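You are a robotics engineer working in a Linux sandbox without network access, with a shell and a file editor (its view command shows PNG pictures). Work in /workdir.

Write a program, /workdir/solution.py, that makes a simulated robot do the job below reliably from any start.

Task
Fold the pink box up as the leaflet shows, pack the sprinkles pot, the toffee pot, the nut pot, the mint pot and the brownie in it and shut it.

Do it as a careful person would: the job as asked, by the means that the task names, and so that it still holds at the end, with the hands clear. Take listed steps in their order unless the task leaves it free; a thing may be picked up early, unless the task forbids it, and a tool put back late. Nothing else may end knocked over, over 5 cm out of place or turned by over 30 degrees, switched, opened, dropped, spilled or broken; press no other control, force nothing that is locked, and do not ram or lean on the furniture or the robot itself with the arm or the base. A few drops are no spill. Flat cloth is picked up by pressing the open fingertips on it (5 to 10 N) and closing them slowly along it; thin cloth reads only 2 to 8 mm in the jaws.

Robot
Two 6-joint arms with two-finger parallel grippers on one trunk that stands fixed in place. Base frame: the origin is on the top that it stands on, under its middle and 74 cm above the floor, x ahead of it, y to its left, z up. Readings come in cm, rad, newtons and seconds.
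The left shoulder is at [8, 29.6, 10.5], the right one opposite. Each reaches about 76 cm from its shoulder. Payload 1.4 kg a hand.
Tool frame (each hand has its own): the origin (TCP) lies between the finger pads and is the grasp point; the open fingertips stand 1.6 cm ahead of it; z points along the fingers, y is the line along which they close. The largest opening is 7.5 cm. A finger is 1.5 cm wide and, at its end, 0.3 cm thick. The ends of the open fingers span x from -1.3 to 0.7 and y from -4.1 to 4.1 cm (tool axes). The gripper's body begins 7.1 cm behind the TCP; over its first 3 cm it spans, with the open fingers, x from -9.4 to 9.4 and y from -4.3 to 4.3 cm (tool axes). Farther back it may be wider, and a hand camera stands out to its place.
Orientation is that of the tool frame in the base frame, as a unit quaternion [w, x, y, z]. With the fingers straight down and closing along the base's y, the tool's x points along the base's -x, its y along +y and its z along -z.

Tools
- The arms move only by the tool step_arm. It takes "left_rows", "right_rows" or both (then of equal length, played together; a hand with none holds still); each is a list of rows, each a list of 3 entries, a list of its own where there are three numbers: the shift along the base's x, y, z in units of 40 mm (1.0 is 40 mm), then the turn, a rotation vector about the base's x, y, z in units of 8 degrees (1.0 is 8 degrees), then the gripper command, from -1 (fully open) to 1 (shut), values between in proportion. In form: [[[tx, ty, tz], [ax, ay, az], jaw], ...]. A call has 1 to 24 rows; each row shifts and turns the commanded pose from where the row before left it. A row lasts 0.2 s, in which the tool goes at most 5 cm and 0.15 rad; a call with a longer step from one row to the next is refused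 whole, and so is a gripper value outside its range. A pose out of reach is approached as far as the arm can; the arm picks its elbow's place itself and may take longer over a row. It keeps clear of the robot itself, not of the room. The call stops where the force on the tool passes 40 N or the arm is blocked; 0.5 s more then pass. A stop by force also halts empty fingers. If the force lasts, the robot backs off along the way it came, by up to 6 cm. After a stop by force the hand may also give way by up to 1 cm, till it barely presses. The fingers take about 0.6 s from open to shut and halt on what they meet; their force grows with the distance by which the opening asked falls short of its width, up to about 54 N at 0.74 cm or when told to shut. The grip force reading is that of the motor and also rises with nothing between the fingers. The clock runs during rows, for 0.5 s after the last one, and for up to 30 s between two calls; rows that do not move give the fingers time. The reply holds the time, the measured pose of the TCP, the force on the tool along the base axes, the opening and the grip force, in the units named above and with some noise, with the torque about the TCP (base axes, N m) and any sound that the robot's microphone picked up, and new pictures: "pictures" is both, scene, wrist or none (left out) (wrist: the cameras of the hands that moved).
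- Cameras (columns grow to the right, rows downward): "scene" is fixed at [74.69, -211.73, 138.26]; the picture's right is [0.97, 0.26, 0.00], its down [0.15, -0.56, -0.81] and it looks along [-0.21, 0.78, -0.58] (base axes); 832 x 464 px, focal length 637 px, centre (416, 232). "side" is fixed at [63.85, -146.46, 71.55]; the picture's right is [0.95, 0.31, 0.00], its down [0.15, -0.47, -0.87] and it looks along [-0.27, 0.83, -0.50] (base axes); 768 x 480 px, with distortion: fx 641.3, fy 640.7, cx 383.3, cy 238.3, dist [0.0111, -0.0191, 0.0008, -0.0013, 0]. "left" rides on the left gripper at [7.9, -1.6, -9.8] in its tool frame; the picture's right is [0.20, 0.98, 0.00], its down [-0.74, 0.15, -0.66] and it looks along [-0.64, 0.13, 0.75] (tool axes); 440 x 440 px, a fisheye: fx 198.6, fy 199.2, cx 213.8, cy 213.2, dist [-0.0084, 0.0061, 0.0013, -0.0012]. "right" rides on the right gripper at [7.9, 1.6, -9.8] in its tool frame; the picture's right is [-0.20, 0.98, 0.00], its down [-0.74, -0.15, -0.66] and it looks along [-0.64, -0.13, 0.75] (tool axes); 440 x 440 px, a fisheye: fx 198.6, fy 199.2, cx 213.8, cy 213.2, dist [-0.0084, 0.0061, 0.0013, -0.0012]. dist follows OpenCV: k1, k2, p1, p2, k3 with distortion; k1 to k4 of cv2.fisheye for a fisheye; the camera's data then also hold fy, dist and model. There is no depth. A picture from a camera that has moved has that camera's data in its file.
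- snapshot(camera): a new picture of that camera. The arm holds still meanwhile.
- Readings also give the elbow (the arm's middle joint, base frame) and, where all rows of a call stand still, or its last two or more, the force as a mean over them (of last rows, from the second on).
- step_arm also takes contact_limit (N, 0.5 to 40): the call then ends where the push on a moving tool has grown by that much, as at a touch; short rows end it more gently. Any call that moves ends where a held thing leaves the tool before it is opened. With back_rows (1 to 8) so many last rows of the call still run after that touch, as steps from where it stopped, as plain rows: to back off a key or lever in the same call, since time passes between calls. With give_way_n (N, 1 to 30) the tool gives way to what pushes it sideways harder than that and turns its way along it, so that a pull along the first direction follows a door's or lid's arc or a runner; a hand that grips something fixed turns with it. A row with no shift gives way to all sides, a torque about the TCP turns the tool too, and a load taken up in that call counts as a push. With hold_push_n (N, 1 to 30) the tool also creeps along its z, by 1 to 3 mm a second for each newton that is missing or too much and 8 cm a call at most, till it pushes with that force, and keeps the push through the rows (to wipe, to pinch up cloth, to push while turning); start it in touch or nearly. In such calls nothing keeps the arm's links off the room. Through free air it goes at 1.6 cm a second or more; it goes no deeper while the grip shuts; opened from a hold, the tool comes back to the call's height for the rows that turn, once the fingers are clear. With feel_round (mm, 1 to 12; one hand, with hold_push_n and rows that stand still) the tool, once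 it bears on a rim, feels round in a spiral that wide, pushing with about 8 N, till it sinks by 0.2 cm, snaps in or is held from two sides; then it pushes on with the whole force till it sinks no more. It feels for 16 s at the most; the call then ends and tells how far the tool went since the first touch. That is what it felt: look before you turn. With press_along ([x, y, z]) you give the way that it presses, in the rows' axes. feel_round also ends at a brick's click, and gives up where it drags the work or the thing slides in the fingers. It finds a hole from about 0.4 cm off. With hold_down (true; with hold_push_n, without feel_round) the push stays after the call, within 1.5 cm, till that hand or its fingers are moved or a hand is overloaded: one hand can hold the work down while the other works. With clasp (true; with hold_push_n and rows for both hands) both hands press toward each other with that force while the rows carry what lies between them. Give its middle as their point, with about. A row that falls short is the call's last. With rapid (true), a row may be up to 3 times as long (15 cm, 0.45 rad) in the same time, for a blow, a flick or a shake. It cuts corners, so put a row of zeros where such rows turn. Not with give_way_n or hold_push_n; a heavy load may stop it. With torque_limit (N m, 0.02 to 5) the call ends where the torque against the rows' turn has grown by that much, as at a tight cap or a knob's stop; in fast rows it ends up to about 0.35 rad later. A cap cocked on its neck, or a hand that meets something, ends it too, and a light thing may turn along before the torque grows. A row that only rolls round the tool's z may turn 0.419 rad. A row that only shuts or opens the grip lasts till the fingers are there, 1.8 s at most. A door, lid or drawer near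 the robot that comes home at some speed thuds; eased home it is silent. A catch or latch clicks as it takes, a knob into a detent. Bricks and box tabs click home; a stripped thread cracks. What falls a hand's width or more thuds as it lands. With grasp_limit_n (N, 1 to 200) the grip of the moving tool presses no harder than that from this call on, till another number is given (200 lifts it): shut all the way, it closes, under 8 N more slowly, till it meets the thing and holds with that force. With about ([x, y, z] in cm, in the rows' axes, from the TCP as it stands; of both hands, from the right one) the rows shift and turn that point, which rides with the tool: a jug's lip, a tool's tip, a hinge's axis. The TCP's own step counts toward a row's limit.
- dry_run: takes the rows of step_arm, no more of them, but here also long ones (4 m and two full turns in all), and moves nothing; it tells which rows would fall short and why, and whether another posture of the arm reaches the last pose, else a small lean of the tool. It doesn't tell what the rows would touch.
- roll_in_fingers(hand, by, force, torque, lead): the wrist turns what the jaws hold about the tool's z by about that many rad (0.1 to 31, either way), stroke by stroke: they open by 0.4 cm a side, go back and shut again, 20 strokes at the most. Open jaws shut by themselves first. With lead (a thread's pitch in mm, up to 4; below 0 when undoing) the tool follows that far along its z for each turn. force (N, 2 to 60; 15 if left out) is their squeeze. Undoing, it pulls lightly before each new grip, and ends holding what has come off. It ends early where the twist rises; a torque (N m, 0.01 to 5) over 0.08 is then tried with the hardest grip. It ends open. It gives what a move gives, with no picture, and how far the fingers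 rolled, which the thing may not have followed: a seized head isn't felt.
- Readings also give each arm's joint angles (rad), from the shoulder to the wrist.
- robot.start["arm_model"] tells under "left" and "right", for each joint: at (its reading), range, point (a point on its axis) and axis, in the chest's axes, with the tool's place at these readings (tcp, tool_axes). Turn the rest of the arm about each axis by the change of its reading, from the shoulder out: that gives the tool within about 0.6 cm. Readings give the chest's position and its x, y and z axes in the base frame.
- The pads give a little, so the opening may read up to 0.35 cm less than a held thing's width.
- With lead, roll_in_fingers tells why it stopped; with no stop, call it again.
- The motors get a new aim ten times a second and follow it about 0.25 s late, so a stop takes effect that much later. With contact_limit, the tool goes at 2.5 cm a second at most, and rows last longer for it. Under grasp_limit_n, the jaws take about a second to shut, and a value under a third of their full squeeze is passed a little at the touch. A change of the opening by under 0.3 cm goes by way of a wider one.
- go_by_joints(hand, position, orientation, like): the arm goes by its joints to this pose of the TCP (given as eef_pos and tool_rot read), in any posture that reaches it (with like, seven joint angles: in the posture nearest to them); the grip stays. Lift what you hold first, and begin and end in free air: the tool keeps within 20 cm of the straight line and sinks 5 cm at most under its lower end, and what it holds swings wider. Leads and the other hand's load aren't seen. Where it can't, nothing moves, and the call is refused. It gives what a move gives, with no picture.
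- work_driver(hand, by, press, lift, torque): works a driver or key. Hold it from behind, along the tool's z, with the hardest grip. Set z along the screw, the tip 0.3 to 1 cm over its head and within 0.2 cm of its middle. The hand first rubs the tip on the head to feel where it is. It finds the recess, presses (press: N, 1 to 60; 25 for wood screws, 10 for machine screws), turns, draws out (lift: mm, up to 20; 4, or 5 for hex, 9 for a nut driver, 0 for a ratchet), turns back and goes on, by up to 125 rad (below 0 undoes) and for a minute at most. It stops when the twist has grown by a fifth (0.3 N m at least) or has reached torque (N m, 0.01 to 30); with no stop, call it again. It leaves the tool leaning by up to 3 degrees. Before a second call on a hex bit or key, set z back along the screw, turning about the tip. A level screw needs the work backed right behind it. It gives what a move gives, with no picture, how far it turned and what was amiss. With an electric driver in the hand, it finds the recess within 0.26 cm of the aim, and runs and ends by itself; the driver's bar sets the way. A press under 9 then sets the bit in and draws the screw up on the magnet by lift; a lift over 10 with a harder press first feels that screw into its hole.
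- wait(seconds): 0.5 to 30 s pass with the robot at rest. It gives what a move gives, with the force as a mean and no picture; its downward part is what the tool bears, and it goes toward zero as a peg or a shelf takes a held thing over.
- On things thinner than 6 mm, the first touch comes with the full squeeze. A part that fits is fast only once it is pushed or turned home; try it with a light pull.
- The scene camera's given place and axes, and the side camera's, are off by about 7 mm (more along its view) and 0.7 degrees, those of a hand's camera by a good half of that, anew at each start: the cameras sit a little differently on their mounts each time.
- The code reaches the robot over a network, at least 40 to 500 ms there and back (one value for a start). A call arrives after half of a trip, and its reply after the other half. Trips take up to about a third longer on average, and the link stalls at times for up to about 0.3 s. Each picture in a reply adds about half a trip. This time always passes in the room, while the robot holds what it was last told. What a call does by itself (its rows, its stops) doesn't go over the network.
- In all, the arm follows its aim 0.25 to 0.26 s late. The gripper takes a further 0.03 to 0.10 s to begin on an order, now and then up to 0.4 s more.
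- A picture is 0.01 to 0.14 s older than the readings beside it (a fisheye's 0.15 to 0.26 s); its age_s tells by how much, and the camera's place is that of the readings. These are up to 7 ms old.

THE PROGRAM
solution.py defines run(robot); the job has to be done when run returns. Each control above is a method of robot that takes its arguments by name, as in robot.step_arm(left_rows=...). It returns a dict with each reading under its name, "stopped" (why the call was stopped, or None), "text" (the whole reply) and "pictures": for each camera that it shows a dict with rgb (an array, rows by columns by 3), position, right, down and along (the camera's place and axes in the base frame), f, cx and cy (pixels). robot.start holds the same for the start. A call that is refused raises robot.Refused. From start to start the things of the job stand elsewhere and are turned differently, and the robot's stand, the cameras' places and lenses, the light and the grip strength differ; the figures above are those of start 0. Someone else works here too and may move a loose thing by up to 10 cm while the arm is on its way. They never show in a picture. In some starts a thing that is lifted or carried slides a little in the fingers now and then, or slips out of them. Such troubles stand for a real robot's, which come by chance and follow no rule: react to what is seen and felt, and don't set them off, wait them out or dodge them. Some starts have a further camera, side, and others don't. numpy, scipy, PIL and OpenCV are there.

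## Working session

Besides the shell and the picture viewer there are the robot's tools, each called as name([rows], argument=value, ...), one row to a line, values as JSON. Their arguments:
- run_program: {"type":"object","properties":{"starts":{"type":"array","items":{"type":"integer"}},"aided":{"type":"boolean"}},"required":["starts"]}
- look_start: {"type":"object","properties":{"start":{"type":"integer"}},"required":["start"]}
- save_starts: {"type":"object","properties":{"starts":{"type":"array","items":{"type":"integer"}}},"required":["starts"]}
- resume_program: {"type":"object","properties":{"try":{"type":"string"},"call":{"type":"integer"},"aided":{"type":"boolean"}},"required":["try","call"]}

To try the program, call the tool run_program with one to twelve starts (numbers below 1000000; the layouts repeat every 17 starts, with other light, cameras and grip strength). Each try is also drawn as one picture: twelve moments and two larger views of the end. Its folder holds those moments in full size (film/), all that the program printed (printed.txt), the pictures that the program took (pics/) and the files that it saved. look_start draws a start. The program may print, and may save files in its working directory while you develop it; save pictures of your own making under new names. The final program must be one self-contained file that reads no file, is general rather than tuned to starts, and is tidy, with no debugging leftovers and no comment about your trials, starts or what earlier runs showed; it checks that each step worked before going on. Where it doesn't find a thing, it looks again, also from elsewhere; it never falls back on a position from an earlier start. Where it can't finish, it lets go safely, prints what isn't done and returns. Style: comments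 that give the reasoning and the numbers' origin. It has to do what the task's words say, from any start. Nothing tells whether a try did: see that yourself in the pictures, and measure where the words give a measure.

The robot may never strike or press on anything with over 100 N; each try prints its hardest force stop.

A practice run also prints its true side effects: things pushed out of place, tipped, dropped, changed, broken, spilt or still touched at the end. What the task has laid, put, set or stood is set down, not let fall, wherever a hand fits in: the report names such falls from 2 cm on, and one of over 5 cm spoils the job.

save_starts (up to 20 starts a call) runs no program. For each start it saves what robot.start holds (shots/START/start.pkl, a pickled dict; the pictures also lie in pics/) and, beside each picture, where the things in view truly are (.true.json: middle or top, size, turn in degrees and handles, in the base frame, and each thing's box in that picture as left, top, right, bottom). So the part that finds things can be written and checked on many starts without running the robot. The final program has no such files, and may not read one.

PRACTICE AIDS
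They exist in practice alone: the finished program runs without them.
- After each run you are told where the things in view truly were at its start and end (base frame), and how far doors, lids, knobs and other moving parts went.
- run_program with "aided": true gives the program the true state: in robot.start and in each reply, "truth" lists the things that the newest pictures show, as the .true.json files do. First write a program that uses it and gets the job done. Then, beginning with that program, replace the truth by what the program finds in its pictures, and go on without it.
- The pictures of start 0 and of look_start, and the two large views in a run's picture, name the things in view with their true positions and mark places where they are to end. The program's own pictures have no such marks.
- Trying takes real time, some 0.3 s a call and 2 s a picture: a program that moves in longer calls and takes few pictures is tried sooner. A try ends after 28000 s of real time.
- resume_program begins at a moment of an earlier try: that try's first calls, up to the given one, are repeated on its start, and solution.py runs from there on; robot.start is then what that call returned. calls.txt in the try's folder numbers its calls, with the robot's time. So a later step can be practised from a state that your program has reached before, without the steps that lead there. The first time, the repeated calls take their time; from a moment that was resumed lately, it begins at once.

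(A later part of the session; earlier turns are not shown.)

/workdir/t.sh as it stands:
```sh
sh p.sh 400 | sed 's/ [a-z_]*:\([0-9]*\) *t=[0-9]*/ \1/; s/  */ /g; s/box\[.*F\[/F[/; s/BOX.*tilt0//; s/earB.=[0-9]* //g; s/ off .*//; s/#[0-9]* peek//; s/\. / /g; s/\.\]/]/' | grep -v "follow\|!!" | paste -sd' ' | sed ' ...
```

```bash
cd /workdir; for s in 34 36 37 38 40 41 43 46; do echo == $s; grep -E 'leaflet|survey|spots|refind|room|FAILED|ABORT|SEARCH' runs/074_start$s/log.txt | grep -v '!!' | cut -c1-200 | head -24; done
```

```text
== 34
   leaflet 151 34.299999999999976 22.79999999999999 -46.99999999999999
   survey [pot(18.9,14.7,-12|0.98), pot(46.5,12.7,-12|0.97), pot(71.4,-4.1,-12|0.97), pot(78.8,-17.4,-12|0.95), brownie(68.6,9.2,54|0.90)]
   spots [(66, 16), (71, 12), (73, 18), (78, 8), (78, 14)]
   room 0.96 0.94
   refind pot(18.9,14.7,-12|0.98) [pot(18.9,14.7,-12|0.96)]
   room 0.96 0.94
   room 0.9 0.9
   refind pot(46.5,12.7,-12|0.97) [pot(46.4,12.7,-12|0.95)]
   room 0.9 0.9
   room 0.92 0.92
   refind pot(71.4,-4.1,-12|0.97) [pot(71.6,-4.1,-12|0.95), brownie(68.7,8.9,54|0.92)]
   room 0.92 0.92
   room 0.87 0.91
   refind brownie(68.7,8.9,54|0.92) [pot(78.4,7.5,-12|0.95), pot(66.4,15.6,-12|0.92), pot(68.8,8.7,-12|0.91), brownie(71.8,19.0,34|0.82)]
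FAILED move_thing was stopped: a brownie is not where it was
   survey [pot(66.0,15.4,-12|0.95), pot(78.9,-17.6,-12|0.94), pot(72.4,17.5,-12|0.93), pot(78.1,7.0,-12|0.91), brownie(68.7,9.1,54|0.91)]
   room 0.81 0.8
   refind brownie(68.7,9.1,54|0.91) [brownie(68.8,8.6,53|0.95), pot(78.0,6.9,-12|0.92), pot(66.5,14.9,-12|0.82)]
   room 0.81 0.8
FAILED move_thing was stopped: the jaws have missed a brownie
   survey [pot(66.0,15.3,-12|0.95), pot(78.9,-17.6,-12|0.94), pot(72.4,17.5,-12|0.92), pot(78.1,7.0,-12|0.91), brownie(68.8,9.1,54|0.90)]
   room 0.81 0.8
   refind brownie(68.8,9.1,54|0.90) [brownie(68.9,8.7,54|0.95), pot(78.0,7.0,-12|0.92), pot(66.4,15.0,-12|0.80)]
   room 0.81 0.8
== 36
   leaflet 154 40.59999999999997 18.599999999999998 -39.0
   survey [pot(70.8,-2.8,-12|0.98), pot(61.2,-13.3,-12|0.98), pot(10.9,20.4,-12|0.97), brownie(70.7,4.2,123|0.96), pot(83.9,3.1,-12|0.92)]
   spots [(71, 12), (73, 18), (78, 8), (78, 14), (9, 20)]
   room 0.94 0.94
   refind pot(61.2,-13.3,-12|0.98) [pot(61.1,-13.4,-12|0.95), brownie(69.3,-2.5,113|0.73)]
   room 0.94 0.94
   room 0.9 0.92
   refind pot(70.8,-2.8,-12|0.98) [pot(70.6,-2.9,-12|0.95), brownie(69.0,4.1,30|0.93), pot(70.8,10.9,-12|0.78), pot(83.2,2.7,-12|0.72)]
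   room 0.89 0.91
   room 0.83 0.7
   refind brownie(69.0,4.1,30|0.93) [brownie(70.6,3.3,122|0.91), pot(70.9,9.9,-12|0.82)]
   room 0.83 0.7
   refind brownie(70.6,3.3,122|0.91) [brownie(70.6,3.0,122|0.93), pot(70.9,9.5,-12|0.81), pot(77.1,5.9,-12|0.80), pot(82.6,1.8,-12|0.77)]
   room 0.85 0.84
FAILED move_thing was stopped: the jaws have missed a brownie
   survey [pot(10.9,20.5,-12|0.97), brownie(70.6,4.2,121|0.96), pot(71.3,11.4,-12|0.95), pot(78.1,7.4,-12|0.94), pot(84.1,2.9,-12|0.91)]
   room 0.83 0.7
   refind brownie(70.6,4.2,121|0.96) [brownie(70.3,3.4,120|0.94), pot(70.8,9.8,-12|0.83), pot(77.0,6.2,-12|0.83), pot(82.5,2.0,-12|0.78)]
   room 0.83 0.87
FAILED move_thing was stopped: the jaws have missed a brownie
   survey [pot(10.9,20.5,-12|0.97), brownie(70.3,4.4,120|0.96), pot(71.3,11.5,-12|0.96), pot(78.1,7.4,-12|0.94), pot(84.1,3.0,-12|0.91)]
   room 0.83 0.64
   refind brownie(70.3,4.4,120|0.96) [brownie(70.1,3.5,120|0.94), pot(70.8,9.7,-12|0.85), pot(76.9,6.1,-12|0.81), pot(82.4,2.0,-12|0.77)]
   room 0.85 0.83
== 37
   leaflet 134 38.49999999999998 23.499999999999996 -40.99999999999999
   survey [pot(22.0,15.9,-12|0.98), pot(73.9,1.8,-12|0.97), pot(56.7,16.0,-12|0.97), brownie(80.6,-2.6,137|0.95), pot(76.5,13.5,-12|0.88)]
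   spots [(66, 16), (71, 12), (73, 18), (78, 8), (9, 20)]
   room 1.0 1.0
   refind pot(22.0,15.9,-12|0.98) [pot(21.9,15.9,-12|0.96)]
   room 1.0 1.0
   room 0.96 0.96
   refind pot(56.7,16.0,-12|0.97) [pot(56.5,16.1,-12|0.96)]
   room 0.96 0.96
   room 0.9 0.87
   refind pot(73.9,1.8,-12|0.97) [pot(73.3,1.8,-12|0.96), pot(76.0,13.0,-12|0.80), brownie(79.4,-2.1,143|0.76)]
ABORT GiveUp('there is no room to set the things aside') ['job:1708', 'whole_job:1582', 'park:1336', 'attempt:1469', 'move_thing:1308', 'plan:1298', 'nearest_spot:1330']
== 38
   leaflet 159 25.199999999999985 20.699999999999992 -39.0
   survey [pot(64.7,-5.4,-12|0.98), pot(65.8,-13.5,-12|0.98), pot(66.6,2.9,-12|0.98), brownie(54.7,16.9,59|0.96), pot(10.9,13.2,-12|0.91)]
   spots [(66, 16), (71, 12), (73, 18), (78, 8), (78, 14)]
   room 0.96 0.96
   refind pot(10.9,13.2,-12|0.91) [pot(10.9,13.0,-12|0.87)]
   room 0.96 0.96
   room 0.92 0.92
   refind pot(65.8,-13.5,-12|0.98) [pot(64.6,-5.4,-12|0.95), pot(65.7,-13.5,-12|0.95), pot(66.4,2.7,-12|0.87)]
   room 0.92 0.92
   room 0.94 0.92
   refind pot(64.6,-5.4,-12|0.95) [pot(64.7,-5.6,-12|0.96), pot(66.6,2.8,-12|0.89)]
   room 0.94 0.92
   room 0.88 0.84
   refind brownie(54.7,16.9,59|0.96) [brownie(54.4,17.0,59|0.96), pot(65.8,16.1,-12|0.78)]
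   room 0.86 0.86
FAILED move_thing was stopped: the jaws have missed a brownie
   survey [pot(66.6,3.0,-12|0.98), pot(66.4,15.9,-12|0.96), pot(71.6,11.2,-12|0.96), brownie(54.7,16.9,58|0.96), pot(78.6,7.3,-12|0.93)]
   room 0.86 0.89
   refind brownie(54.7,16.9,58|0.96) [brownie(54.3,17.0,63|0.95), pot(65.3,15.9,-12|0.73)]
   room 0.87 0.89
   room 0.88 0.49
   refind pot(66.6,3.0,-12|0.98) [pot(66.3,2.7,-12|0.93), pot(65.1,13.8,-12|0.78)]
   room 0.88 0.49
   room 0.95 0.96
== 40
   leaflet 143 40.59999999999997 23.499999999999996 -46.99999999999999
   survey [pot(15.7,17.1,-12|0.98), brownie(70.5,-5.0,47|0.97), pot(68.3,16.2,-12|0.95), pot(81.5,-1.7,-12|0.92), pot(77.2,17.8,-12|0.85)]
   spots [(66, 16), (71, 12), (73, 18), (78, 8), (78, 14), (9, 20)]
   room 1.0 1.0
   refind pot(15.7,17.1,-12|0.98) [pot(22.7,17.7,-12|0.96), brownie(7.4,26.9,112|0.73)]
   room 1.0 1.0
   refind pot(22.7,17.7,-12|0.96) [pot(22.6,17.8,-12|0.96)]
   room 1.0 1.0
   room 0.91 0.92
   refind brownie(70.5,-5.0,47|0.97) [brownie(70.4,-5.0,48|0.96), pot(81.1,-1.8,-12|0.77)]
   room 0.91 0.92
ABORT GiveUp('there is no room to set the things aside') ['job:1708', 'whole_job:1582', 'park:1336', 'attempt:1469', 'move_thing:1305', 'plan:1298', 'nearest_spot:1330']
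== 41
   leaflet 164 38.49999999999997 22.099999999999994 -53.0
   survey [pot(69.2,-6.4,-12|0.98), pot(67.9,-15.8,-12|0.98), pot(8.0,11.4,-12|0.96), pot(77.1,-12.3,-12|0.96), brownie(77.1,7.8,132|0.94)]
   spots [(66, 16), (71, 12), (73, 18), (78, 8), (78, 14), (9, 20), (15, 19)]
   room 1.0 1.0
   refind pot(8.0,11.4,-12|0.96) [pot(2.9,8.6,-12|0.94)]
   room 1.0 1.0
   refind pot(2.9,8.6,-12|0.94) [pot(3.0,8.7,-12|0.95)]
   room 1.0 1.0
FAILED move_thing was stopped: out of reach
   survey [pot(69.2,-6.5,-12|0.98), pot(67.9,-15.8,-12|0.98), pot(3.0,8.6,-12|0.96), pot(77.1,-12.3,-12|0.96), brownie(77.1,7.8,132|0.94)]
   room 1.0 1.0
   refind pot(3.0,8.6,-12|0.96) [pot(3.1,8.7,-12|0.95)]
   room 1.0 1.0
FAILED move_thing was stopped: out of reach
   survey [pot(69.1,-6.4,-12|0.98), pot(67.9,-15.8,-12|0.98), pot(3.0,8.6,-12|0.96), pot(77.1,-12.3,-12|0.96), brownie(77.0,7.8,132|0.94)]
   room 1.0 1.0
   refind pot(3.0,8.6,-12|0.96) [pot(3.0,8.6,-12|0.95)]
   room 1.0 1.0
FAILED move_thing was stopped: out of reach
   survey [pot(69.2,-6.5,-12|0.98), pot(67.9,-15.8,-12|0.98), pot(3.0,8.6,-12|0.96), pot(77.1,-12.3,-12|0.96), brownie(77.0,7.8,133|0.94)]
   room 1.0 1.0
   refind pot(3.0,8.6,-12|0.96) [pot(3.1,8.6,-12|0.95)]
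   room 1.0 1.0
FAILED move_thing was stopped: out of reach
== 43
   leaflet 163 42.69999999999997 17.199999999999996 -36.99999999999999
   survey [pot(14.3,15.0,-12|0.98), pot(66.4,-15.4,-12|0.98), pot(77.9,-17.6,-12|0.95), pot(71.5,6.6,-12|0.95), brownie(83.5,5.7,153|0.89)]
   spots [(71, 12), (73, 18), (78, 8), (78, 14), (9, 20)]
   room 0.99 1.0
   refind pot(14.3,15.0,-12|0.98) [pot(14.4,15.1,-12|0.96)]
   room 0.97 1.0
   room 0.88 0.88
   refind pot(66.4,-15.4,-12|0.98) [pot(66.8,-15.5,-12|0.90)]
   room 0.88 0.88
   room 0.94 0.94
   refind pot(71.5,6.6,-12|0.95) [pot(71.6,6.6,-12|0.96), pot(77.6,13.3,-12|0.85), brownie(83.2,5.7,148|0.79)]
   room 0.94 0.94
   room 0.92 0.84
   refind pot(77.9,-17.6,-12|0.95) [pot(78.4,-17.7,-12|0.95)]
   room 0.92 0.84
FAILED roll was stopped: the tabs do not click home
ABORT GiveUp('the front wall cannot be rolled over') ['job:1708', 'whole_job:1585', 'front_wall:1549']
== 46
   leaflet 139 38.49999999999998 23.499999999999996 -45.0
   survey [pot(66.4,-1.2,-12|0.98), pot(9.9,14.5,-12|0.97), brownie(49.5,17.1,30|0.97), pot(70.7,13.2,-12|0.96), pot(67.1,20.1,-12|0.95)]
   spots [(66, 16), (71, 12), (78, 8), (9, 20)]
   room 1.0 1.0
   refind pot(9.9,14.5,-12|0.97) [pot(9.8,14.4,-12|0.95)]
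   room 1.0 1.0
   room 0.9 0.92
   refind brownie(49.5,17.1,30|0.97) [brownie(49.3,17.0,31|0.94), pot(65.2,19.5,-12|0.74)]
   room 0.9 0.92
ABORT GiveUp('there is no room to set the things aside') ['job:1708', 'whole_job:1582', 'park:1336', 'attempt:1469', 'move_thing:1305', 'plan:1298', 'nearest_spot:1330']
```

```bash
cd /workdir; for s in 34 36 38; do echo == $s; grep -B7 -A1 -m1 'missed' runs/074_start$s/log.txt | cut -c1-170; done; echo; grep -E 'move_thing:1312' runs/074_start*/log.txt | cut -c10-170; echo; grep -B4 -m1 'FAILED' runs/074_start41/log.txt | cut -c1-420
```

```text
== 34
#82r move_thing:1305 t=171 box[ 13.47 -25.48   5.64] err[-0.25  0.29  0.05] r[ 0.9  0.9 -0.6] F[-0. -1.  1.] o=7.52/7.50 g=0.1  
   refind brownie(68.7,9.1,54|0.91) [brownie(68.8,8.6,53|0.95), pot(78.0,6.9,-12|0.92), pot(66.5,14.9,-12|0.82)]
   room 0.81 0.8
#84r move_thing:1310 t=174 box[ 13.11 -25.64   4.48] err[-0.13  0.23  0.19] r[ 0.7  0.8 -0.2] F[0. 0. 1.] o=7.52/7.50 g=0.1  
#85r move_thing:1310 t=175 box[ 13.23 -25.84   2.98] err[-0.15  0.25  0.18] r[ 0.9  0.7 -0.2] F[0. 1. 1.] o=7.52/7.50 g=0.0  
#86r move_thing:1310 t=176 box[ 13.3  -25.98   2.06] err[-0.1   0.13  0.16] r[ 0.9  0.4 -0.3] F[ 0. -1.  2.] o=7.52/7.50 g=0.0  
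#87r move_thing:1311 t=177 box[ 13.37 -25.99   1.76] err[-0.02  0.1  -0.13] r[ 0.4  0.2 -0.2] F[-0. -4. -0.] o=5.99/0.00 g=0.0  
FAILED move_thing was stopped: the jaws have missed a brownie
#88    peek BOX[26.3,-39.1,0.2] 55 tilt0
== 36
#55r move_thing:1305 t=115 box[ -6.95 -31.8    5.67] err[-0.15 -0.08  0.09] r[-0.   0.2 -0.8] F[1. 0. 1.] o=7.52/7.50 g=0.1  
   refind brownie(70.6,3.3,122|0.91) [brownie(70.6,3.0,122|0.93), pot(70.9,9.5,-12|0.81), pot(77.1,5.9,-12|0.80), pot(82.6,1.8,-12|0.77)]
   room 0.85 0.84
#57r move_thing:1310 t=118 box[ -6.74 -31.86   4.5 ] err[ 0.27 -0.13  0.2 ] r[-0.6 -1.3 -0.2] F[-0.  4. -1.] o=7.52/7.50 g=0.1  
#58r move_thing:1310 t=119 box[ -7.17 -31.42   2.91] err[0.12 0.19 0.1 ] r[ 0.5 -0.9 -0.2] F[-0. -0.  1.] o=7.52/7.50 g=0.1  
#59r move_thing:1310 t=120 box[ -7.16 -31.68   2.16] err[-0.04  0.25  0.16] r[ 0.7 -0.4 -0.3] F[-1. -1.  1.] o=7.52/7.50 g=0.0  
#60r move_thing:1311 t=122 box[ -7.1  -31.69   1.97] err[ 0.03  0.2  -0.01] r[ 0.4 -0.4 -0.2] F[-0. -1.  1.] o=6.01/0.00 g=0.1  
FAILED move_thing was stopped: the jaws have missed a brownie
#61    peek BOX[30.5,-24.3,0.2] 56 tilt0
== 38
#66r move_thing:1305 t=117 box[ 16.03 -25.61   5.74] err[-0.26  0.3  -0.03] r[0.9 0.6 1.1] F[ 2. -0.  0.] o=7.5/7.50 g=0.0  
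   refind brownie(54.7,16.9,59|0.96) [brownie(54.4,17.0,59|0.96), pot(65.8,16.1,-12|0.78)]
   room 0.86 0.86
#68r move_thing:1310 t=119 box[ 15.83 -25.     3.84] err[-0.6   0.66 -0.47] r[2.  1.3 0.2] F[ 2. -1.  0.] o=7.5/7.50 g=0.0  
#69r move_thing:1310 t=120 box[ 16.79 -26.     3.57] err[-0.24  0.32  0.09] r[ 1.   0.5 -0.1] F[ 0. -0.  1.] o=7.5/7.50 g=0.1  
#70r move_thing:1310 t=121 box[ 16.52 -25.93   2.21] err[-0.15  0.04  0.19] r[ 0.  -0.1 -0.5] F[-0.  0.  1.] o=7.5/7.50 g=0.1  
#71r move_thing:1311 t=122 box[ 16.49 -25.99   2.17] err[-0.16 -0.03  0.17] r[-0.  -0.1 -0.5] F[-1.  0.  0.] o=5.98/0.00 g=0.0  
FAILED move_thing was stopped: the jaws have missed a brownie
#72    peek BOX[21.2,-21.1,0.2] 47 tilt0


#29r move_thing:1305 t=72 box[20.95 35.9   6.26] err[-0.22 -0.26  0.22] r[-0.1  0.1  0.6] F[ 1. -1.  1.] o=7.48/7.50 g=0.0  
   refind pot(2.9,8.6,-12|0.94) [pot(3.0,8.7,-12|0.95)]
   room 1.0 1.0
#31r move_thing:1310 t=76 box[21.07 35.87  5.74] err[0. 0. 0.] r[0. 0. 0.] F[-1.  0.  1.] o=6.82/6.80 g=0.0  ["right hand out of reach, approached as far as the arm can: row 1 (row 1: the arm would meet the robot's body; short by 0.8 cm and 0.0 rad)"]
FAILED move_thing was stopped: out of reach
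```

```bash
cd /workdir; for s in 36 43; do echo == $s; sed -n '/saved parked/,$p' runs/074_start$s/log.txt | grep -E 'fit|FAILED|saved|SEARCH' | cut -c1-230; done
```

```text
== 36
=== saved parked at call 161
#166    fit r 247/284+220/240 181/215+200/220 A=1.8 box[ 29.9 -24.1] 55.3  | T: BOX[30.5,-24.3,0.2] 56 tilt0
#178    fit r 174/178+116/131 A=1.9 box[ 28.4 -23.4] 54.4 earFL=17~1.1 | T: BOX[29.1,-23.6,0.2] 55 tilt0 earFL=14
#194    fit r 173/206+248/270 250/294+222/239 A=1.8 box[ 28.5 -39.4] 65.6 sideL=25~0.9 earFL=17~1.2 | T: BOX[29.3,-39.5,0.2] 66 tilt0 earFL=15 sideL=24
FAILED pinch_ear was stopped: stopped in row 7 (right hand): the force on the tool passed its limit at 40 N (the readings are from after the stop); the commanded pose is now the measured one
#208    fit r 188/194+85/94 A=1.8 box[ 26.3 -38.8] 67.1 earFR=8~1.3 | T: BOX[27.1,-39.0,0.2] 67 tilt0 earFL=15 earFR=7 sideL=24
#220    fit r 189/194+85/92 A=1.8 box[ 23.5 -38.3] 68.7 earFR=9~1.3 | T: BOX[24.3,-38.5,0.2] 69 tilt0 earFL=15 earFR=10 sideL=24
#232    fit r 174/194+86/100 A=1.7 box[ 22.2 -37.9] 69.8 earFR=19~1.8 | T: BOX[23.0,-38.2,0.2] 70 tilt0 earFL=15 earFR=20 sideL=24
#247    fit r 235/253+222/243 216/247+210/231 A=1.8 box[ 28.6 -39.1] 65.3 sideR=27~0.9 earFR=21~1.3 | T: BOX[29.4,-39.2,0.2] 66 tilt0 earFL=15 earFR=20 sideL=23 sideR=26
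#262    fit r 172/192+195/267 211/242+241/266 A=1.8 box[ 28.6 -39.8] 63.6 sideL=76~0.7 earFL=1~0.7 earBL=-3~1.0 | T: BOX[29.5,-39.9,0.2] 64 tilt0 earFR=20 sideL=75 sideR=25
#277    fit r 146/161+210/287 140/159+199/289 A=1.8 box[ 28.6 -38.8] 60.4 sideR=75~0.6 earFR=3~0.7 earBR=-2~0.9 | T: BOX[29.4,-39.0,0.2] 61 tilt0 earFR=2 sideL=74 sideR=74
=== saved sides at call 277
#288    fit r 151/165+206/257 164/172+207/314 A=1.8 box[ 37.6 -38.8] 45.5 sideL=72~0.6 sideR=74~0.7 | T: BOX[38.4,-39.0,0.2] 46 tilt0 earFR=2 sideL=72 sideR=74
#297    fit l 201/211+167/213 215/226+244/274 220/234+266/298 A=1.9 box[39.4 38.9] 135.0  | T: BOX[38.4,-39.0,0.2] 46 tilt0 sideL=72
#309    fit r 159/180+184/290 131/147+194/254 A=1.8 box[ 37.6 -39. ] 45.2 earBL=98~0.8 sideL=59~1.0 | T: BOX[38.4,-39.0,0.2] 46 tilt0 earBL=97 earFR=2 sideL=58 sideR=74
#319    fit r 158/178+196/292 136/156+178/290 A=1.7 box[ 37.6 -38.9] 45.4 earBR=93~1.0 sideR=67~0.9 | T: BOX[38.5,-39.0,0.2] 46 tilt0 earBL=97 earBR=91 sideL=58 sideR=64
#328    fit r 170/179+184/315 128/145+163/270 A=1.7 box[ 37.  -39.6] 44.0 earFL=98~0.6 sideL=58~0.8 | T: BOX[37.9,-39.7,0.2] 44 tilt0 earFL=98 earFR=2 sideR=64
#337    fit r 115/143+186/261 166/178+179/303 A=1.7 box[ 37.  -39.6] 44.1 earFR=96~0.6 sideR=60~1.0 | T: BOX[38.0,-39.7,0.2] 44 tilt0 earFL=98 earFR=98 sideL=59
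=== saved ears at call 340
#353    fit r 104/124+157/242 148/173+192/279 A=1.7 box[ 36.1 -37.7] 34.8 sideL=59~0.9 sideR=68~1.2 front=19~0.5 | T: BOX[36.9,-38.0,0.2] 35 tilt0 earBL=97 earBR=91 earFL=97 earFR=97 front=18 sideL=58 sideR=58
#364    fit r 91/118+130/195 167/207+171/306 A=1.5 box[ 23.4 -24.9] 45.4 sideL=59~0.9 sideR=70~0.7 | T: BOX[24.2,-25.1,0.2] 46 tilt0 earBL=97 earBR=91 earFL=97 earFR=97 front=18 sideL=59 sideR=68
=== saved roll at call 364
#373    fit l 191/262+259/335 134/136+264/327 104/107+215/265 A=1.8 box[25.  24.8] 135.1  | T: BOX[24.2,-25.1,0.2] 46 tilt0 earBL=97 earBR=91 earFL=97 earFR=97 sideL=59 sideR=68
#379    fit r 113/128+64/124 A=1.5 box[ 23.6 -25. ] 45.3 sideR=73~1.2 | T: BOX[24.4,-25.1,0.2] 46 tilt0 earBR=91 earFL=97 earFR=97 front=18 sideL=59 sideR=70
FAILED roll was stopped: out of reach
== 43
=== saved parked at call 79
#84    fit r 226/262+222/233 177/211+213/233 A=1.8 box[ 28.2 -28.7] 54.6  | T: BOX[27.6,-28.6,0.2] 55 tilt0
#96    fit r 163/173+118/127 A=1.8 box[ 27.3 -28.1] 53.2 earFL=16~1.0 | T: BOX[26.6,-27.8,0.2] 54 tilt0 earFL=14
#112    fit r 165/194+248/271 254/279+226/240 A=1.8 box[ 28.1 -39.4] 66.7 sideL=26~0.8 earFL=15~1.1 | T: BOX[27.5,-39.2,0.2] 67 tilt0 earFL=13 sideL=25
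#125    fit r 184/195+86/93 A=1.7 box[ 26.4 -39.2] 68.2 earFR=14~1.5 | T: BOX[25.9,-38.9,0.2] 69 tilt0 earFL=14 earFR=14 sideL=25
#137    fit r 180/195+87/96 A=1.7 box[ 25.5 -39.1] 69.8 earFR=19~1.7 | T: BOX[24.9,-38.8,0.2] 70 tilt0 earFL=14 earFR=20 sideL=25
#153    fit r 231/250+232/250 210/241+203/223 A=1.8 box[ 28.1 -39. ] 64.6 sideR=28~0.8 earFR=18~1.2 | T: BOX[27.5,-38.7,0.2] 65 tilt0 earFL=14 earFR=18 sideL=25 sideR=26
#167    fit r 177/198+209/263 220/251+237/268 A=1.8 box[ 28.  -39.6] 64.4 sideL=78~0.5 earFL=1~0.7 earBL=-4~1.1 | T: BOX[27.5,-39.5,0.2] 65 tilt0 earFR=18 sideL=75 sideR=26
#181    fit r 147/174+222/284 138/163+216/278 A=1.8 box[ 28.4 -38.7] 64.7 sideR=77~0.4 earFR=1~0.6 earBR=-3~0.8 | T: BOX[28.0,-38.6,0.2] 65 tilt0 sideL=74 sideR=75
=== saved sides at call 181
#192    fit r 145/174+214/266 177/200+192/293 A=1.7 box[ 37.1 -38.6] 46.2 sideL=75~0.6 sideR=77~0.5 | T: BOX[36.7,-38.4,0.2] 46 tilt0 sideL=75 sideR=75
#201    fit l 204/211+196/234 187/207+225/238 180/212+221/230 A=1.9 box[36.3 38.2] 133.9  | T: BOX[36.7,-38.4,0.2] 46 tilt0 sideL=75
#214    fit r 164/183+173/282 134/150+214/276 A=1.8 box[ 37.2 -38.8] 46.1 earBL=93~0.6 sideL=63~0.9 | T: BOX[36.8,-38.6,0.2] 46 tilt0 earBL=93 sideL=62 sideR=75
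#224    fit r 164/184+198/285 128/150+188/258 A=1.8 box[ 37.2 -38.7] 46.2 earBR=93~0.7 sideR=70~0.7 | T: BOX[36.8,-38.6,0.2] 46 tilt0 earBL=93 earBR=89 sideL=62 sideR=67
#233    fit r 162/166+183/285 141/147+164/229 A=1.8 box[ 37.2 -38.8] 46.3 earFL=96~0.4 sideL=59~0.7 | T: BOX[36.8,-38.6,0.2] 46 tilt0 earFL=94 sideR=67
#242    fit r 138/145+138/203 161/163+171/289 A=1.8 box[ 37.2 -38.8] 46.4 earFR=97~0.5 sideR=67~1.2 | T: BOX[36.8,-38.6,0.2] 46 tilt0 earFL=94 earFR=94 sideL=59
=== saved ears at call 245
#258    fit r 101/122+148/230 146/170+196/295 A=1.7 box[ 36.  -37.7] 35.9 sideL=59~0.8 sideR=69~1.0 front=18~0.4 | T: BOX[35.6,-37.7,0.2] 36 tilt0 earBL=93 earBR=89 earFL=93 earFR=93 front=17 sideL=59 sideR=59
#269    fit r 93/113+121/187 158/205+185/298 A=1.6 box[ 23.6 -24.9] 45.7 sideL=63~0.6 sideR=69~0.7 | T: BOX[23.1,-24.7,0.2] 46 tilt0 earBL=93 earBR=89 earFL=93 earFR=93 front=17 sideL=63 sideR=67
=== saved roll at call 269
#278    fit l 165/233+270/362 123/132+268/338 102/105+219/283 A=1.8 box[22.9 24.4] 133.7  | T: BOX[23.1,-24.7,0.2] 46 tilt0 earBL=93 earBR=89 earFL=93 earFR=93 sideL=63 sideR=67
#284    fit r 115/130+78/131 A=1.6 box[ 23.8 -25. ] 45.6 sideR=72~0.9 | T: BOX[23.4,-24.8,0.2] 46 tilt0 earBL=93 earBR=89 earFL=93 earFR=93 front=17 sideR=69
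FAILED roll was stopped: the tabs do not click home
```

```bash
cd /workdir; sed -n '/saved roll/,$p' runs/074_start43/log.txt | grep -vE '!! other|tips|follow|plan' | sed -e 's/BOX\[[^]]*\] //; s/tilt0//; s/earB.=[0-9]* //g' | cut -c1-175 | tail -n +18
```

```text
#288    peek 46  earFL=93 earFR=93 front=17 sideL=75 sideR=68
#289r square_side:1135 t=600 box[-11.26  -6.21  10.27] err[ 0.23 -0.51  0.08] r[-1.4  0.3  0.9] F[-0.  1. -1.] o=0.01/0.00 g=43.5  
#291r roll_front:1190 t=609 box[ -0.35 -21.22   3.91] err[-0.02  0.19  0.27] r[-0.1 -1.1 -0.1] F[ 0. -0.  1.] o=0.01/0.00 g=43.3  
#292r step:1182       t=610 box[ -0.29 -19.87   3.08] err[0.02 0.23 0.01] r[ 0.4 -1.1  0.6] F[ 1. -2.  0.] o=0.01/0.00 g=43.3  
#293r step:1182       t=611 box[ -0.07 -19.59   5.48] err[ 0.28 -0.51 -0.2 ] r[-1.2 -1.5  0.8] F[ 1. -4.  0.] o=0.01/0.00 g=43.0  
#294r step:1182       t=612 box[ -0.06 -18.31   7.49] err[ 0.54 -1.57 -0.44] r[-4.2 -2.5  1.6] F[ 2. -5.  2.] o=0.01/0.00 g=42.9  
#295r step:1182       t=614 box[ -0.6  -17.05   8.62] err[ 0.28 -1.17 -0.26] r[-3.2 -1.6  1. ] F[ 1. -5.  2.] o=4.12/4.10 g=0.1  
#296r step:1182       t=614 box[ -0.58 -14.74   9.5 ] err[ 0.02 -0.79 -0.33] r[-2.1 -0.7  1.1] F[ 1. -4.  2.] o=4.15/4.10 g=0.0  
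#297    peek 46  earFL=93 earFR=93 front=66 inner=7 sideR=68 top=8
#298l stand:1150      t=617 box[-8.26  3.71  3.73] err[-0.01 -1.23  2.  ] r[-3.9 -0.8  0.2] F[-6.  3. 25.] o=0.22/0.00 g=55.9  
#299    peek 46  earFL=93 earFR=93 front=67 inner=6 sideR=92 top=7
#300r step:1182       t=618 box[ -0.42 -13.05  10.11] err[-0.11 -0.46 -0.2 ] r[-1.5 -0.3  1.4] F[-1. -4.  0.] o=4.15/4.10 g=0.0  
#301r step:1182       t=618 box[ -0.26 -11.82  10.47] err[-0.05 -0.31 -0.07] r[-1.  -0.4  1.6] F[-1. -4.  0.] o=4.15/4.10 g=0.1  
      bend 4
#302    peek 46  earFL=93 earFR=93 front=84 inner=5 sideR=92 top=6
#303r step:1182       t=619 box[ -0.21 -10.47  10.61] err[ 0.07 -0.33  0.04] r[-1.1 -0.7  1.6] F[-1. -4.  3.] o=4.15/4.10 g=0.1  
      bend 22
#304    peek 46  earFL=93 earFR=93 front=91 inner=7 sideR=92 top=8
#305r step:1182       t=620 box[-0.18 -9.48 10.38] err[ 0.22 -0.53  0.08] r[-1.5 -1.1  1.7] F[-0. -4.  4.] o=4.09/4.10 g=0.0  
      bend 34
#306    peek 46  earFL=93 earFR=93 front=91 inner=13 sideL=75 sideR=92 top=17
#307r step:1182       t=621 box[-0.23 -8.63  9.99] err[ 0.32 -0.64  0.1 ] r[-2.  -1.2  1.2] F[-0. -3.  4.] o=4.09/4.10 g=0.1  
      bend 46
#308    peek 46  earFL=97 earFR=93 front=91 inner=13 sideL=76 sideR=92 top=29
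#309r step:1182       t=622 box[-0.18 -8.45  9.54] err[ 0.46 -0.63  0.23] r[-1.9 -1.3  1.3] F[-0. -4.  4.] o=5.18/5.20 g=0.1  
      bend 56
#310    peek 46  earFL=100 earFR=93 front=91 inner=14 sideL=76 sideR=92 top=40
#311r step:1182       t=623 box[-0.22 -7.92  8.88] err[ 0.57 -0.53  0.3 ] r[-1.5 -1.6  1.3] F[-0. -4.  4.] o=5.19/5.20 g=0.1  
      bend 67
#312    peek 46  earFL=105 earFR=93 front=91 inner=14 sideL=78 sideR=92 top=52
#313r step:1182       t=624 box[-0.24 -7.64  8.12] err[ 0.66 -0.47  0.4 ] r[-1.5 -2.   1. ] F[-0. -3.  5.] o=5.19/5.20 g=0.0  
      bend 77
#314    peek 46  earFL=110 earFR=93 front=91 inner=14 sideL=81 sideR=92 top=64
#315r step:1182       t=625 box[-0.28 -7.56  7.31] err[ 0.7  -0.56  0.57] r[-1.6 -2.5  0.8] F[ 1. -2.  7.] o=5.19/5.20 g=0.2  
      bend 87
#316    peek 46  earFL=113 earFR=93 front=90 inner=25 sideL=85 sideR=92 top=66
#317r roll_front:1196 t=626 box[-0.37 -7.93  8.19] err[ 0.61 -0.28  0.19] r[-0.9 -2.1  0.1] F[2. 2. 2.] o=5.2/5.20 g=0.0  
#318r roll_front:1196 t=628 box[-0.3  -7.58  6.76] err[ 0.68 -0.58  0.46] r[-1.5 -2.3  0.9] F[-0. -3. 10.] o=5.19/5.20 g=0.2  
#319r roll_front:1196 t=629 box[-0.37 -7.95  8.09] err[ 0.61 -0.29  0.09] r[-1.3 -1.8  0.2] F[0. 0. 1.] o=5.2/5.20 g=0.1  
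#320r roll_front:1196 t=630 box[-0.31 -7.59  6.61] err[ 0.67 -0.6   0.31] r[-1.4 -2.2  0.9] F[-0. -4.  9.] o=5.21/5.20 g=0.1  
#321r roll_front:1196 t=632 box[-0.43 -7.96  8.1 ] err[ 0.55 -0.31  0.1 ] r[-1.3 -1.8  0.1] F[0. 1. 1.] o=5.23/5.20 g=0.0  
#322r roll_front:1196 t=633 box[-0.38 -7.58  6.65] err[ 0.6  -0.58  0.35] r[-1.5 -2.1  1. ] F[ 2. -4.  7.] o=5.19/5.20 g=0.0  
      bend 95
#323    peek 46  earFL=101 earFR=93 front=91 inner=38 sideL=87 sideR=92 top=64
#324r step:1182       t=634 box[-0.37 -7.73  5.98] err[ 0.56 -0.61  0.51] r[-1.7 -2.1  1.1] F[-0. -2.  9.] o=5.19/5.20 g=0.1  
      bend 104
#325    peek 46  earFL=99 earFR=94 front=91 inner=50 sideL=88 sideR=92 top=65
#326l roll_front:1198 t=635 box[-8.31  3.42  4.29] err[-0.05 -0.31  0.57] r[-0.8 -0.3 -0.3] F[-6.  7.  5.] o=0.23/0.00 g=56.4  
#327l roll_front:1198 t=637 box[-8.16  3.57  3.91] err[ 0.11 -0.2   0.21] r[-0.4 -0.1  0.1] F[-1.  2.  0.] o=2.56/2.50 g=0.1  
#328    peek 46  earFL=98 earFR=94 front=90 inner=50 sideL=88 sideR=92 top=66
#329r roll_front:1200 t=638 box[-0.46 -7.16  5.65] err[ 0.42 -0.54  0.35] r[-1.1 -1.9  0.7] F[-0. -4.  4.] o=4.49/4.48 g=0.0  
#330    peek 46  earFL=94 earFR=94 front=91 inner=50 sideL=87 sideR=87 top=68
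#331r roll_front:1200 t=640 box[-0.44 -7.18  5.  ] err[ 0.31 -0.27  0.33] r[-0.9 -1.3  0.4] F[ 0. -3.  5.] o=3.99/4.03 g=0.0  
#332    peek 46  earFL=94 earFR=94 front=91 inner=59 sideL=87 sideR=87 top=69
#333r roll_front:1200 t=640 box[-0.5  -7.49  4.36] err[ 0.14 -0.01  0.29] r[ 0.  -0.3  0. ] F[0. 1. 4.] o=3.39/3.41 g=1.3  
#334    peek 46  earFL=92 earFR=92 front=90 inner=64 sideL=88 sideR=88 top=76
#335r roll_front:1202 t=642 box[-0.47 -7.73  3.63] err[-0.01  0.33  0.17] r[ 0.4 -0.4  0. ] F[0. 1. 4.] o=2.73/2.70 g=0.9  
#336r roll_front:1202 t=643 box[-0.43 -7.82  3.23] err[-0.11  0.57  0.15] r[ 1.5 -0.1  0. ] F[-1.  3.  2.] o=2.73/2.70 g=0.5  
#337r roll_front:1204 t=644 box[-0.4  -7.77  3.38] err[0.02 0.07 0.14] r[-0.1 -0.3  0.1] F[ 2. -1.  0.] o=2.69/2.70 g=1.8  
#338r roll_front:1204 t=646 box[-0.33 -7.69  3.37] err[0.08 0.16 0.13] r[ 0.4 -0.5  0.1] F[-1.  2.  3.] o=0.85/0.00 g=56.3  
#339    peek 47 tilt1 back=-2 earFL=90 earFR=90 front=90 inner=110 sideL=88 sideR=88 top=70
#340r roll_front:1209 t=647 box[-0.34 -8.78  3.32] err[0.05 0.2  0.08] r[ 0.4 -0.5  0.3] F[ 0. -2.  0.] o=4.06/4.00 g=0.0  
#341r roll_front:1209 t=648 box[-0.2  -8.9   9.61] err[ 0.13 -0.1   0.28] r[-0.5 -0.3  0.1] F[-1. -1. -3.] o=3.94/4.00 g=0.0  
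#342    peek 47  earFL=87 earFR=88 front=52 inner=58 sideL=75 sideR=81 top=48
#343r seat_tabs:1216  t=650 box[-0.43 -8.29  8.24] err[-0.1   0.22  0.29] r[ 0.3 -0.4  0.9] F[ 0. -2.  2.] o=0.05/0.00 g=37.9  
#344r seat_tabs:1216  t=651 box[-0.25 -8.54  8.03] err[-0.02  0.2   0.37] r[ 0.3 -0.7  1.3] F[-1.  0.  1.] o=0.05/0.00 g=37.2  
#345r seat_tabs:1216  t=652 box[-0.26 -8.57  7.82] err[0.04 0.14 0.25] r[ 0.1 -0.6  1.1] F[0. 0. 1.] o=0.05/0.00 g=38.3  
#346r seat_tabs:1216  t=653 box[-0.26 -8.54  7.83] err[0.11 0.11 0.13] r[ 0.  -0.4  0.9] F[ 1. -2.  0.] o=0.05/0.00 g=37.6  
#347r seat_tabs:1216  t=654 box[-0.35 -8.45  6.99] err[0.02 0.21 0.19] r[ 0.2 -0.4  0.9] F[-0.  0.  1.] o=0.05/0.00 g=37.6  
#348r seat_tabs:1217  t=656 box[-1.48 -7.77  6.14] err[ 0.37 -0.19  0.19] r[-0.5 -1.   0.9] F[-1.  1. -0.] o=0.05/0.00 g=38.2  
#349    peek 47  earFL=87 earFR=88 front=46 inner=58 sideL=75 sideR=81 top=48
#350r seat_tabs:1218  t=658 box[-0.72 -8.49  7.  ] err[-0.36  0.16 -0.1 ] r[0.1 0.6 0.6] F[-0.  1. -2.] o=0.05/0.00 g=37.8  
#351r seat_tabs:1218  t=659 box[-0.67 -8.87  8.95] err[ 0.04 -0.36 -0.06] r[-0.8 -0.5 -0.1] F[ 0. -0. -1.] o=0.05/0.00 g=37.4  
#352r seat_tabs:1216  t=660 box[-0.68 -8.29  8.09] err[-0.35  0.02  0.13] r[ 0.2  0.6 -0.1] F[-0. -2.  1.] o=0.05/0.00 g=38.0  
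#353r seat_tabs:1216  t=660 box[-0.15 -8.39  7.92] err[-0.18 -0.06  0.11] r[-0.1  0.   0.4] F[-0. -1.  1.] o=0.05/0.00 g=37.6  
#354r seat_tabs:1216  t=662 box[-0.1  -8.32  7.94] err[ 0.04 -0.06  0.1 ] r[-0.4 -0.5  1. ] F[ 1. -1.  0.] o=0.05/0.00 g=37.5  
#355r seat_tabs:1216  t=662 box[-0.21 -8.38  7.89] err[ 0.16 -0.12  0.04] r[-0.6 -0.9  1. ] F[-1.  1. -1.] o=0.05/0.00 g=37.8  
#356r seat_tabs:1216  t=664 box[-0.31 -8.11  7.09] err[0.06 0.14 0.14] r[-0.1 -0.6  1. ] F[ 0. -2.  0.] o=0.05/0.00 g=37.6  
#357r seat_tabs:1217  t=666 box[-1.83 -7.15  6.27] err[ 0.29 -0.15  0.32] r[-0.4 -1.1  0.9] F[-1.  0.  1.] o=0.05/0.00 g=37.7  
#358    peek 47  earFL=87 earFR=88 front=45 inner=56 sideL=75 sideR=80 top=46
#359r seat_tabs:1218  t=667 box[-0.64 -8.18  7.25] err[-0.27  0.07 -0.  ] r[-0.   0.5  0.6] F[ 1.  0. -1.] o=0.05/0.00 g=37.3  
#360r seat_tabs:1218  t=668 box[-0.37 -8.5   9.29] err[ 0.26 -0.3   0.04] r[-0.9 -0.8  0.2] F[-0.  1. -0.] o=0.05/0.00 g=37.8  
#361r seat_tabs:1216  t=669 box[-0.58 -8.54  8.23] err[-0.25  0.17  0.28] r[0.1 0.5 0.2] F[0. 0. 1.] o=0.05/0.00 g=38.1  
#362r seat_tabs:1216  t=670 box[-0.24 -8.79  7.91] err[-0.17  0.1   0.23] r[-0.3  0.1  0.5] F[ 1. -1.  2.] o=0.05/0.00 g=38.1  
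#363r seat_tabs:1216  t=671 box[-0.19 -8.82  7.79] err[-0.04 -0.01  0.06] r[-0.6 -0.2  0.9] F[-2.  1. -1.] o=0.05/0.00 g=37.6  
#364r seat_tabs:1216  t=672 box[-0.21 -8.82  7.9 ] err[ 0.07 -0.12  0.02] r[-0.8 -0.4  1.1] F[ 0. -0. -1.] o=0.05/0.00 g=37.6  
#365r seat_tabs:1216  t=673 box[-0.4  -8.65  7.21] err[-0.11  0.06  0.22] r[-0.2 -0.   1. ] F[0. 0. 2.] o=0.05/0.00 g=37.9  
#366r seat_tabs:1217  t=675 box[-1.7  -7.6   6.17] err[ 0.31 -0.15  0.19] r[-0.7 -1.4  0.8] F[ 0. -1.  1.] o=0.05/0.00 g=37.6  
#367    peek 47  earFL=87 earFR=88 front=45 inner=56 sideL=75 sideR=80 top=46
#368r seat_tabs:1218  t=677 box[-0.5  -8.57  7.22] err[-0.22  0.14 -0.07] r[0.1 0.3 0.8] F[ 0.  1. -1.] o=0.05/0.00 g=37.9  
#369r seat_tabs:1218  t=678 box[-0.43 -8.77  9.24] err[ 0.06 -0.19  0.02] r[-0.7 -0.5 -0. ] F[ 0. -0. -1.] o=0.05/0.00 g=37.8  
#370r seat_tabs:1216  t=678 box[-0.57 -7.82  8.09] err[-0.24  0.29  0.14] r[0.5 0.3 1. ] F[ 1. -1.  1.] o=0.05/0.00 g=37.9  
#371r seat_tabs:1216  t=680 box[-0.06 -8.25  8.04] err[0.02 0.16 0.22] r[ 0.  -0.4  1.3] F[-1. -1.  2.] o=0.05/0.00 g=38.0  
#372r seat_tabs:1216  t=680 box[-0.12 -8.21  7.99] err[0.22 0.06 0.27] r[-0.2 -0.8  1. ] F[ 1. -1.  0.] o=0.05/0.00 g=38.2  
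#373r seat_tabs:1216  t=682 box[-0.27 -8.25  7.85] err[ 0.28 -0.08  0.17] r[-0.4 -0.9  0.5] F[ 0.  1. -1.] o=0.05/0.00 g=38.2  
#374r seat_tabs:1216  t=682 box[-0.48 -7.95  6.99] err[0.07 0.23 0.21] r[ 0.3 -0.4  0.6] F[ 1. -0.  1.] o=0.05/0.00 g=37.8  
#375r seat_tabs:1217  t=685 box[-2.16 -6.92  5.85] err[ 0.28 -0.1   0.14] r[-0.4 -1.2  0.3] F[-1.  1.  0.] o=0.05/0.00 g=37.9  
#376    peek 47  earFL=87 earFR=88 front=45 inner=56 sideL=75 sideR=80 top=46
#377r seat_tabs:1218  t=687 box[-0.83 -8.    7.04] err[-0.28  0.17 -0.04] r[-0.1  0.5  0.4] F[-0.  1. -1.] o=0.05/0.00 g=37.6  
#378r seat_tabs:1218  t=688 box[-0.69 -8.25  9.  ] err[ 0.13 -0.23 -0.04] r[-0.8 -0.7  0.1] F[ 1. -0. -2.] o=0.05/0.00 g=37.8  
#379r seat_tabs:1216  t=688 box[-0.63 -8.3   8.18] err[-0.3   0.22  0.23] r[-0.1  0.5 -0. ] F[-0.  1.  1.] o=0.05/0.00 g=38.0  
#380r seat_tabs:1216  t=689 box[-0.24 -8.64  7.85] err[-0.21  0.09  0.13] r[0.  0.2 0.1] F[-0.  1.  1.] o=0.05/0.00 g=37.7  
#381r seat_tabs:1216  t=690 box[-0.16 -8.56  7.92] err[-0.05  0.04  0.1 ] r[-0.  -0.3  0.4] F[ 1. -1.  0.] o=0.05/0.00 g=37.9  
#382r seat_tabs:1216  t=691 box[-0.14 -8.55  8.  ] err[0.14 0.01 0.15] r[-0.2 -1.   0.9] F[ 0. -0.  0.] o=0.05/0.00 g=37.5  
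#383r seat_tabs:1216  t=692 box[-0.3 -8.4  7.2] err[-0.02  0.16  0.25] r[ 0.4 -0.5  0.8] F[-0.  0.  2.] o=0.05/0.00 g=37.7  
#384r seat_tabs:1217  t=695 box[-1.98 -7.23  6.09] err[ 0.29 -0.12  0.29] r[-0.3 -1.1  0.9] F[-0. -0.  1.] o=0.05/0.00 g=37.4  
#385    peek 47  earFL=87 earFR=88 front=45 inner=56 sideL=75 sideR=80 top=46
#386r seat_tabs:1218  t=696 box[-0.53 -8.47  7.21] err[-0.25  0.08 -0.04] r[-0.1  0.6  0.8] F[-1. -0. -1.] o=0.05/0.00 g=38.2  
#387r seat_tabs:1218  t=698 box[-0.4  -8.75  9.33] err[ 0.12 -0.27  0.11] r[-1.  -0.8  0. ] F[-0. -0. -1.] o=0.05/0.00 g=37.4  
#388r seat_tabs:1216  t=698 box[-0.7  -8.65  8.15] err[-0.37  0.26  0.2 ] r[0.1 0.4 0.1] F[0. 1. 1.] o=0.05/0.00 g=37.3  
#389r seat_tabs:1216  t=699 box[-0.31 -8.99  7.91] err[-0.35  0.19  0.16] r[-0.2  0.2  0.4] F[-2.  1.  1.] o=0.05/0.00 g=37.7  
#390r seat_tabs:1216  t=700 box[-0.23 -9.    7.86] err[-0.26  0.1   0.07] r[-0.3  0.1  1. ] F[-1.  1. -1.] o=0.05/0.00 g=37.8  
#391r seat_tabs:1216  t=701 box[-0.2  -8.97  7.92] err[-0.13  0.04  0.04] r[-0.4 -0.1  0.9] F[-0. -0. -1.] o=0.05/0.00 g=37.9  
#392r seat_tabs:1216  t=702 box[-0.16 -8.89  7.24] err[-0.09  0.13  0.26] r[-0.4 -0.1  0.9] F[1. 0. 2.] o=0.05/0.00 g=37.8  
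#393r seat_tabs:1217  t=704 box[-1.67 -7.67  6.1 ] err[ 0.24 -0.01  0.21] r[-0.4 -0.9  0.8] F[-0.  1.  0.] o=0.05/0.00 g=37.9  
#394    peek 47  earFL=87 earFR=88 front=44 inner=56 sideL=75 sideR=79 top=46
#395r seat_tabs:1218  t=706 box[-0.38 -8.79  7.25] err[-0.31  0.23 -0.03] r[-0.1  0.5  0.7] F[ 1. -1. -1.] o=0.05/0.00 g=37.4  
#396r seat_tabs:1218  t=708 box[-0.28 -8.99  9.29] err[ 0.09 -0.19  0.03] r[-1.  -0.8  0.1] F[ 0.  1. -2.] o=0.05/0.00 g=38.0  
FAILED roll was stopped: the tabs do not click home
#397    peek 47  earFL=87 earFR=88 front=44 inner=55 sideL=75 sideR=79 top=46
#398r get_clear:1461  t=709 box[-0.35 -8.84  9.35] err[-0.08  0.16  0.06] r[0.  0.1 0.1] F[ 1. -2.  1.] o=1.39/1.35 g=0.1  
#399r get_clear:1462  t=710 box[-0.94 -9.21 10.41] err[0. 0. 0.] r[0. 0. 0.] F[ 2. -2. -6.] o=1.39/1.35 g=0.2  ['right hand out of reach, approached as far as the arm can: row
#400l get_clear:1461  t=711 box[-7.84  2.92  4.14] err[ 0.34 -0.68  0.24] r[-1.6 -0.6 -0. ] F[ 2. -3.  1.] o=3.83/3.86 g=0.1  ['the left forearm leant on something, up to 5 N'
#401l get_clear:1462  t=712 box[-7.34  3.64 14.06] err[ 0.33 -0.37  0.13] r[-0.5 -0.4  0.6] F[-1.  3. -1.] o=3.83/3.86 g=0.1  ['the left forearm leant on something, up to 5 N'
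#402l get_clear:1463  t=716 box[-17.14  27.71  17.83] err[-0.18  0.07 -0.11] r[ 0.6  0.5 -0.8] F[ 0. -1.  1.] o=7.49/7.50 g=0.1  
ABORT GiveUp('the front wall cannot be rolled over') ['job:1708', 'whole_job:1585', 'front_wall:1549']
```

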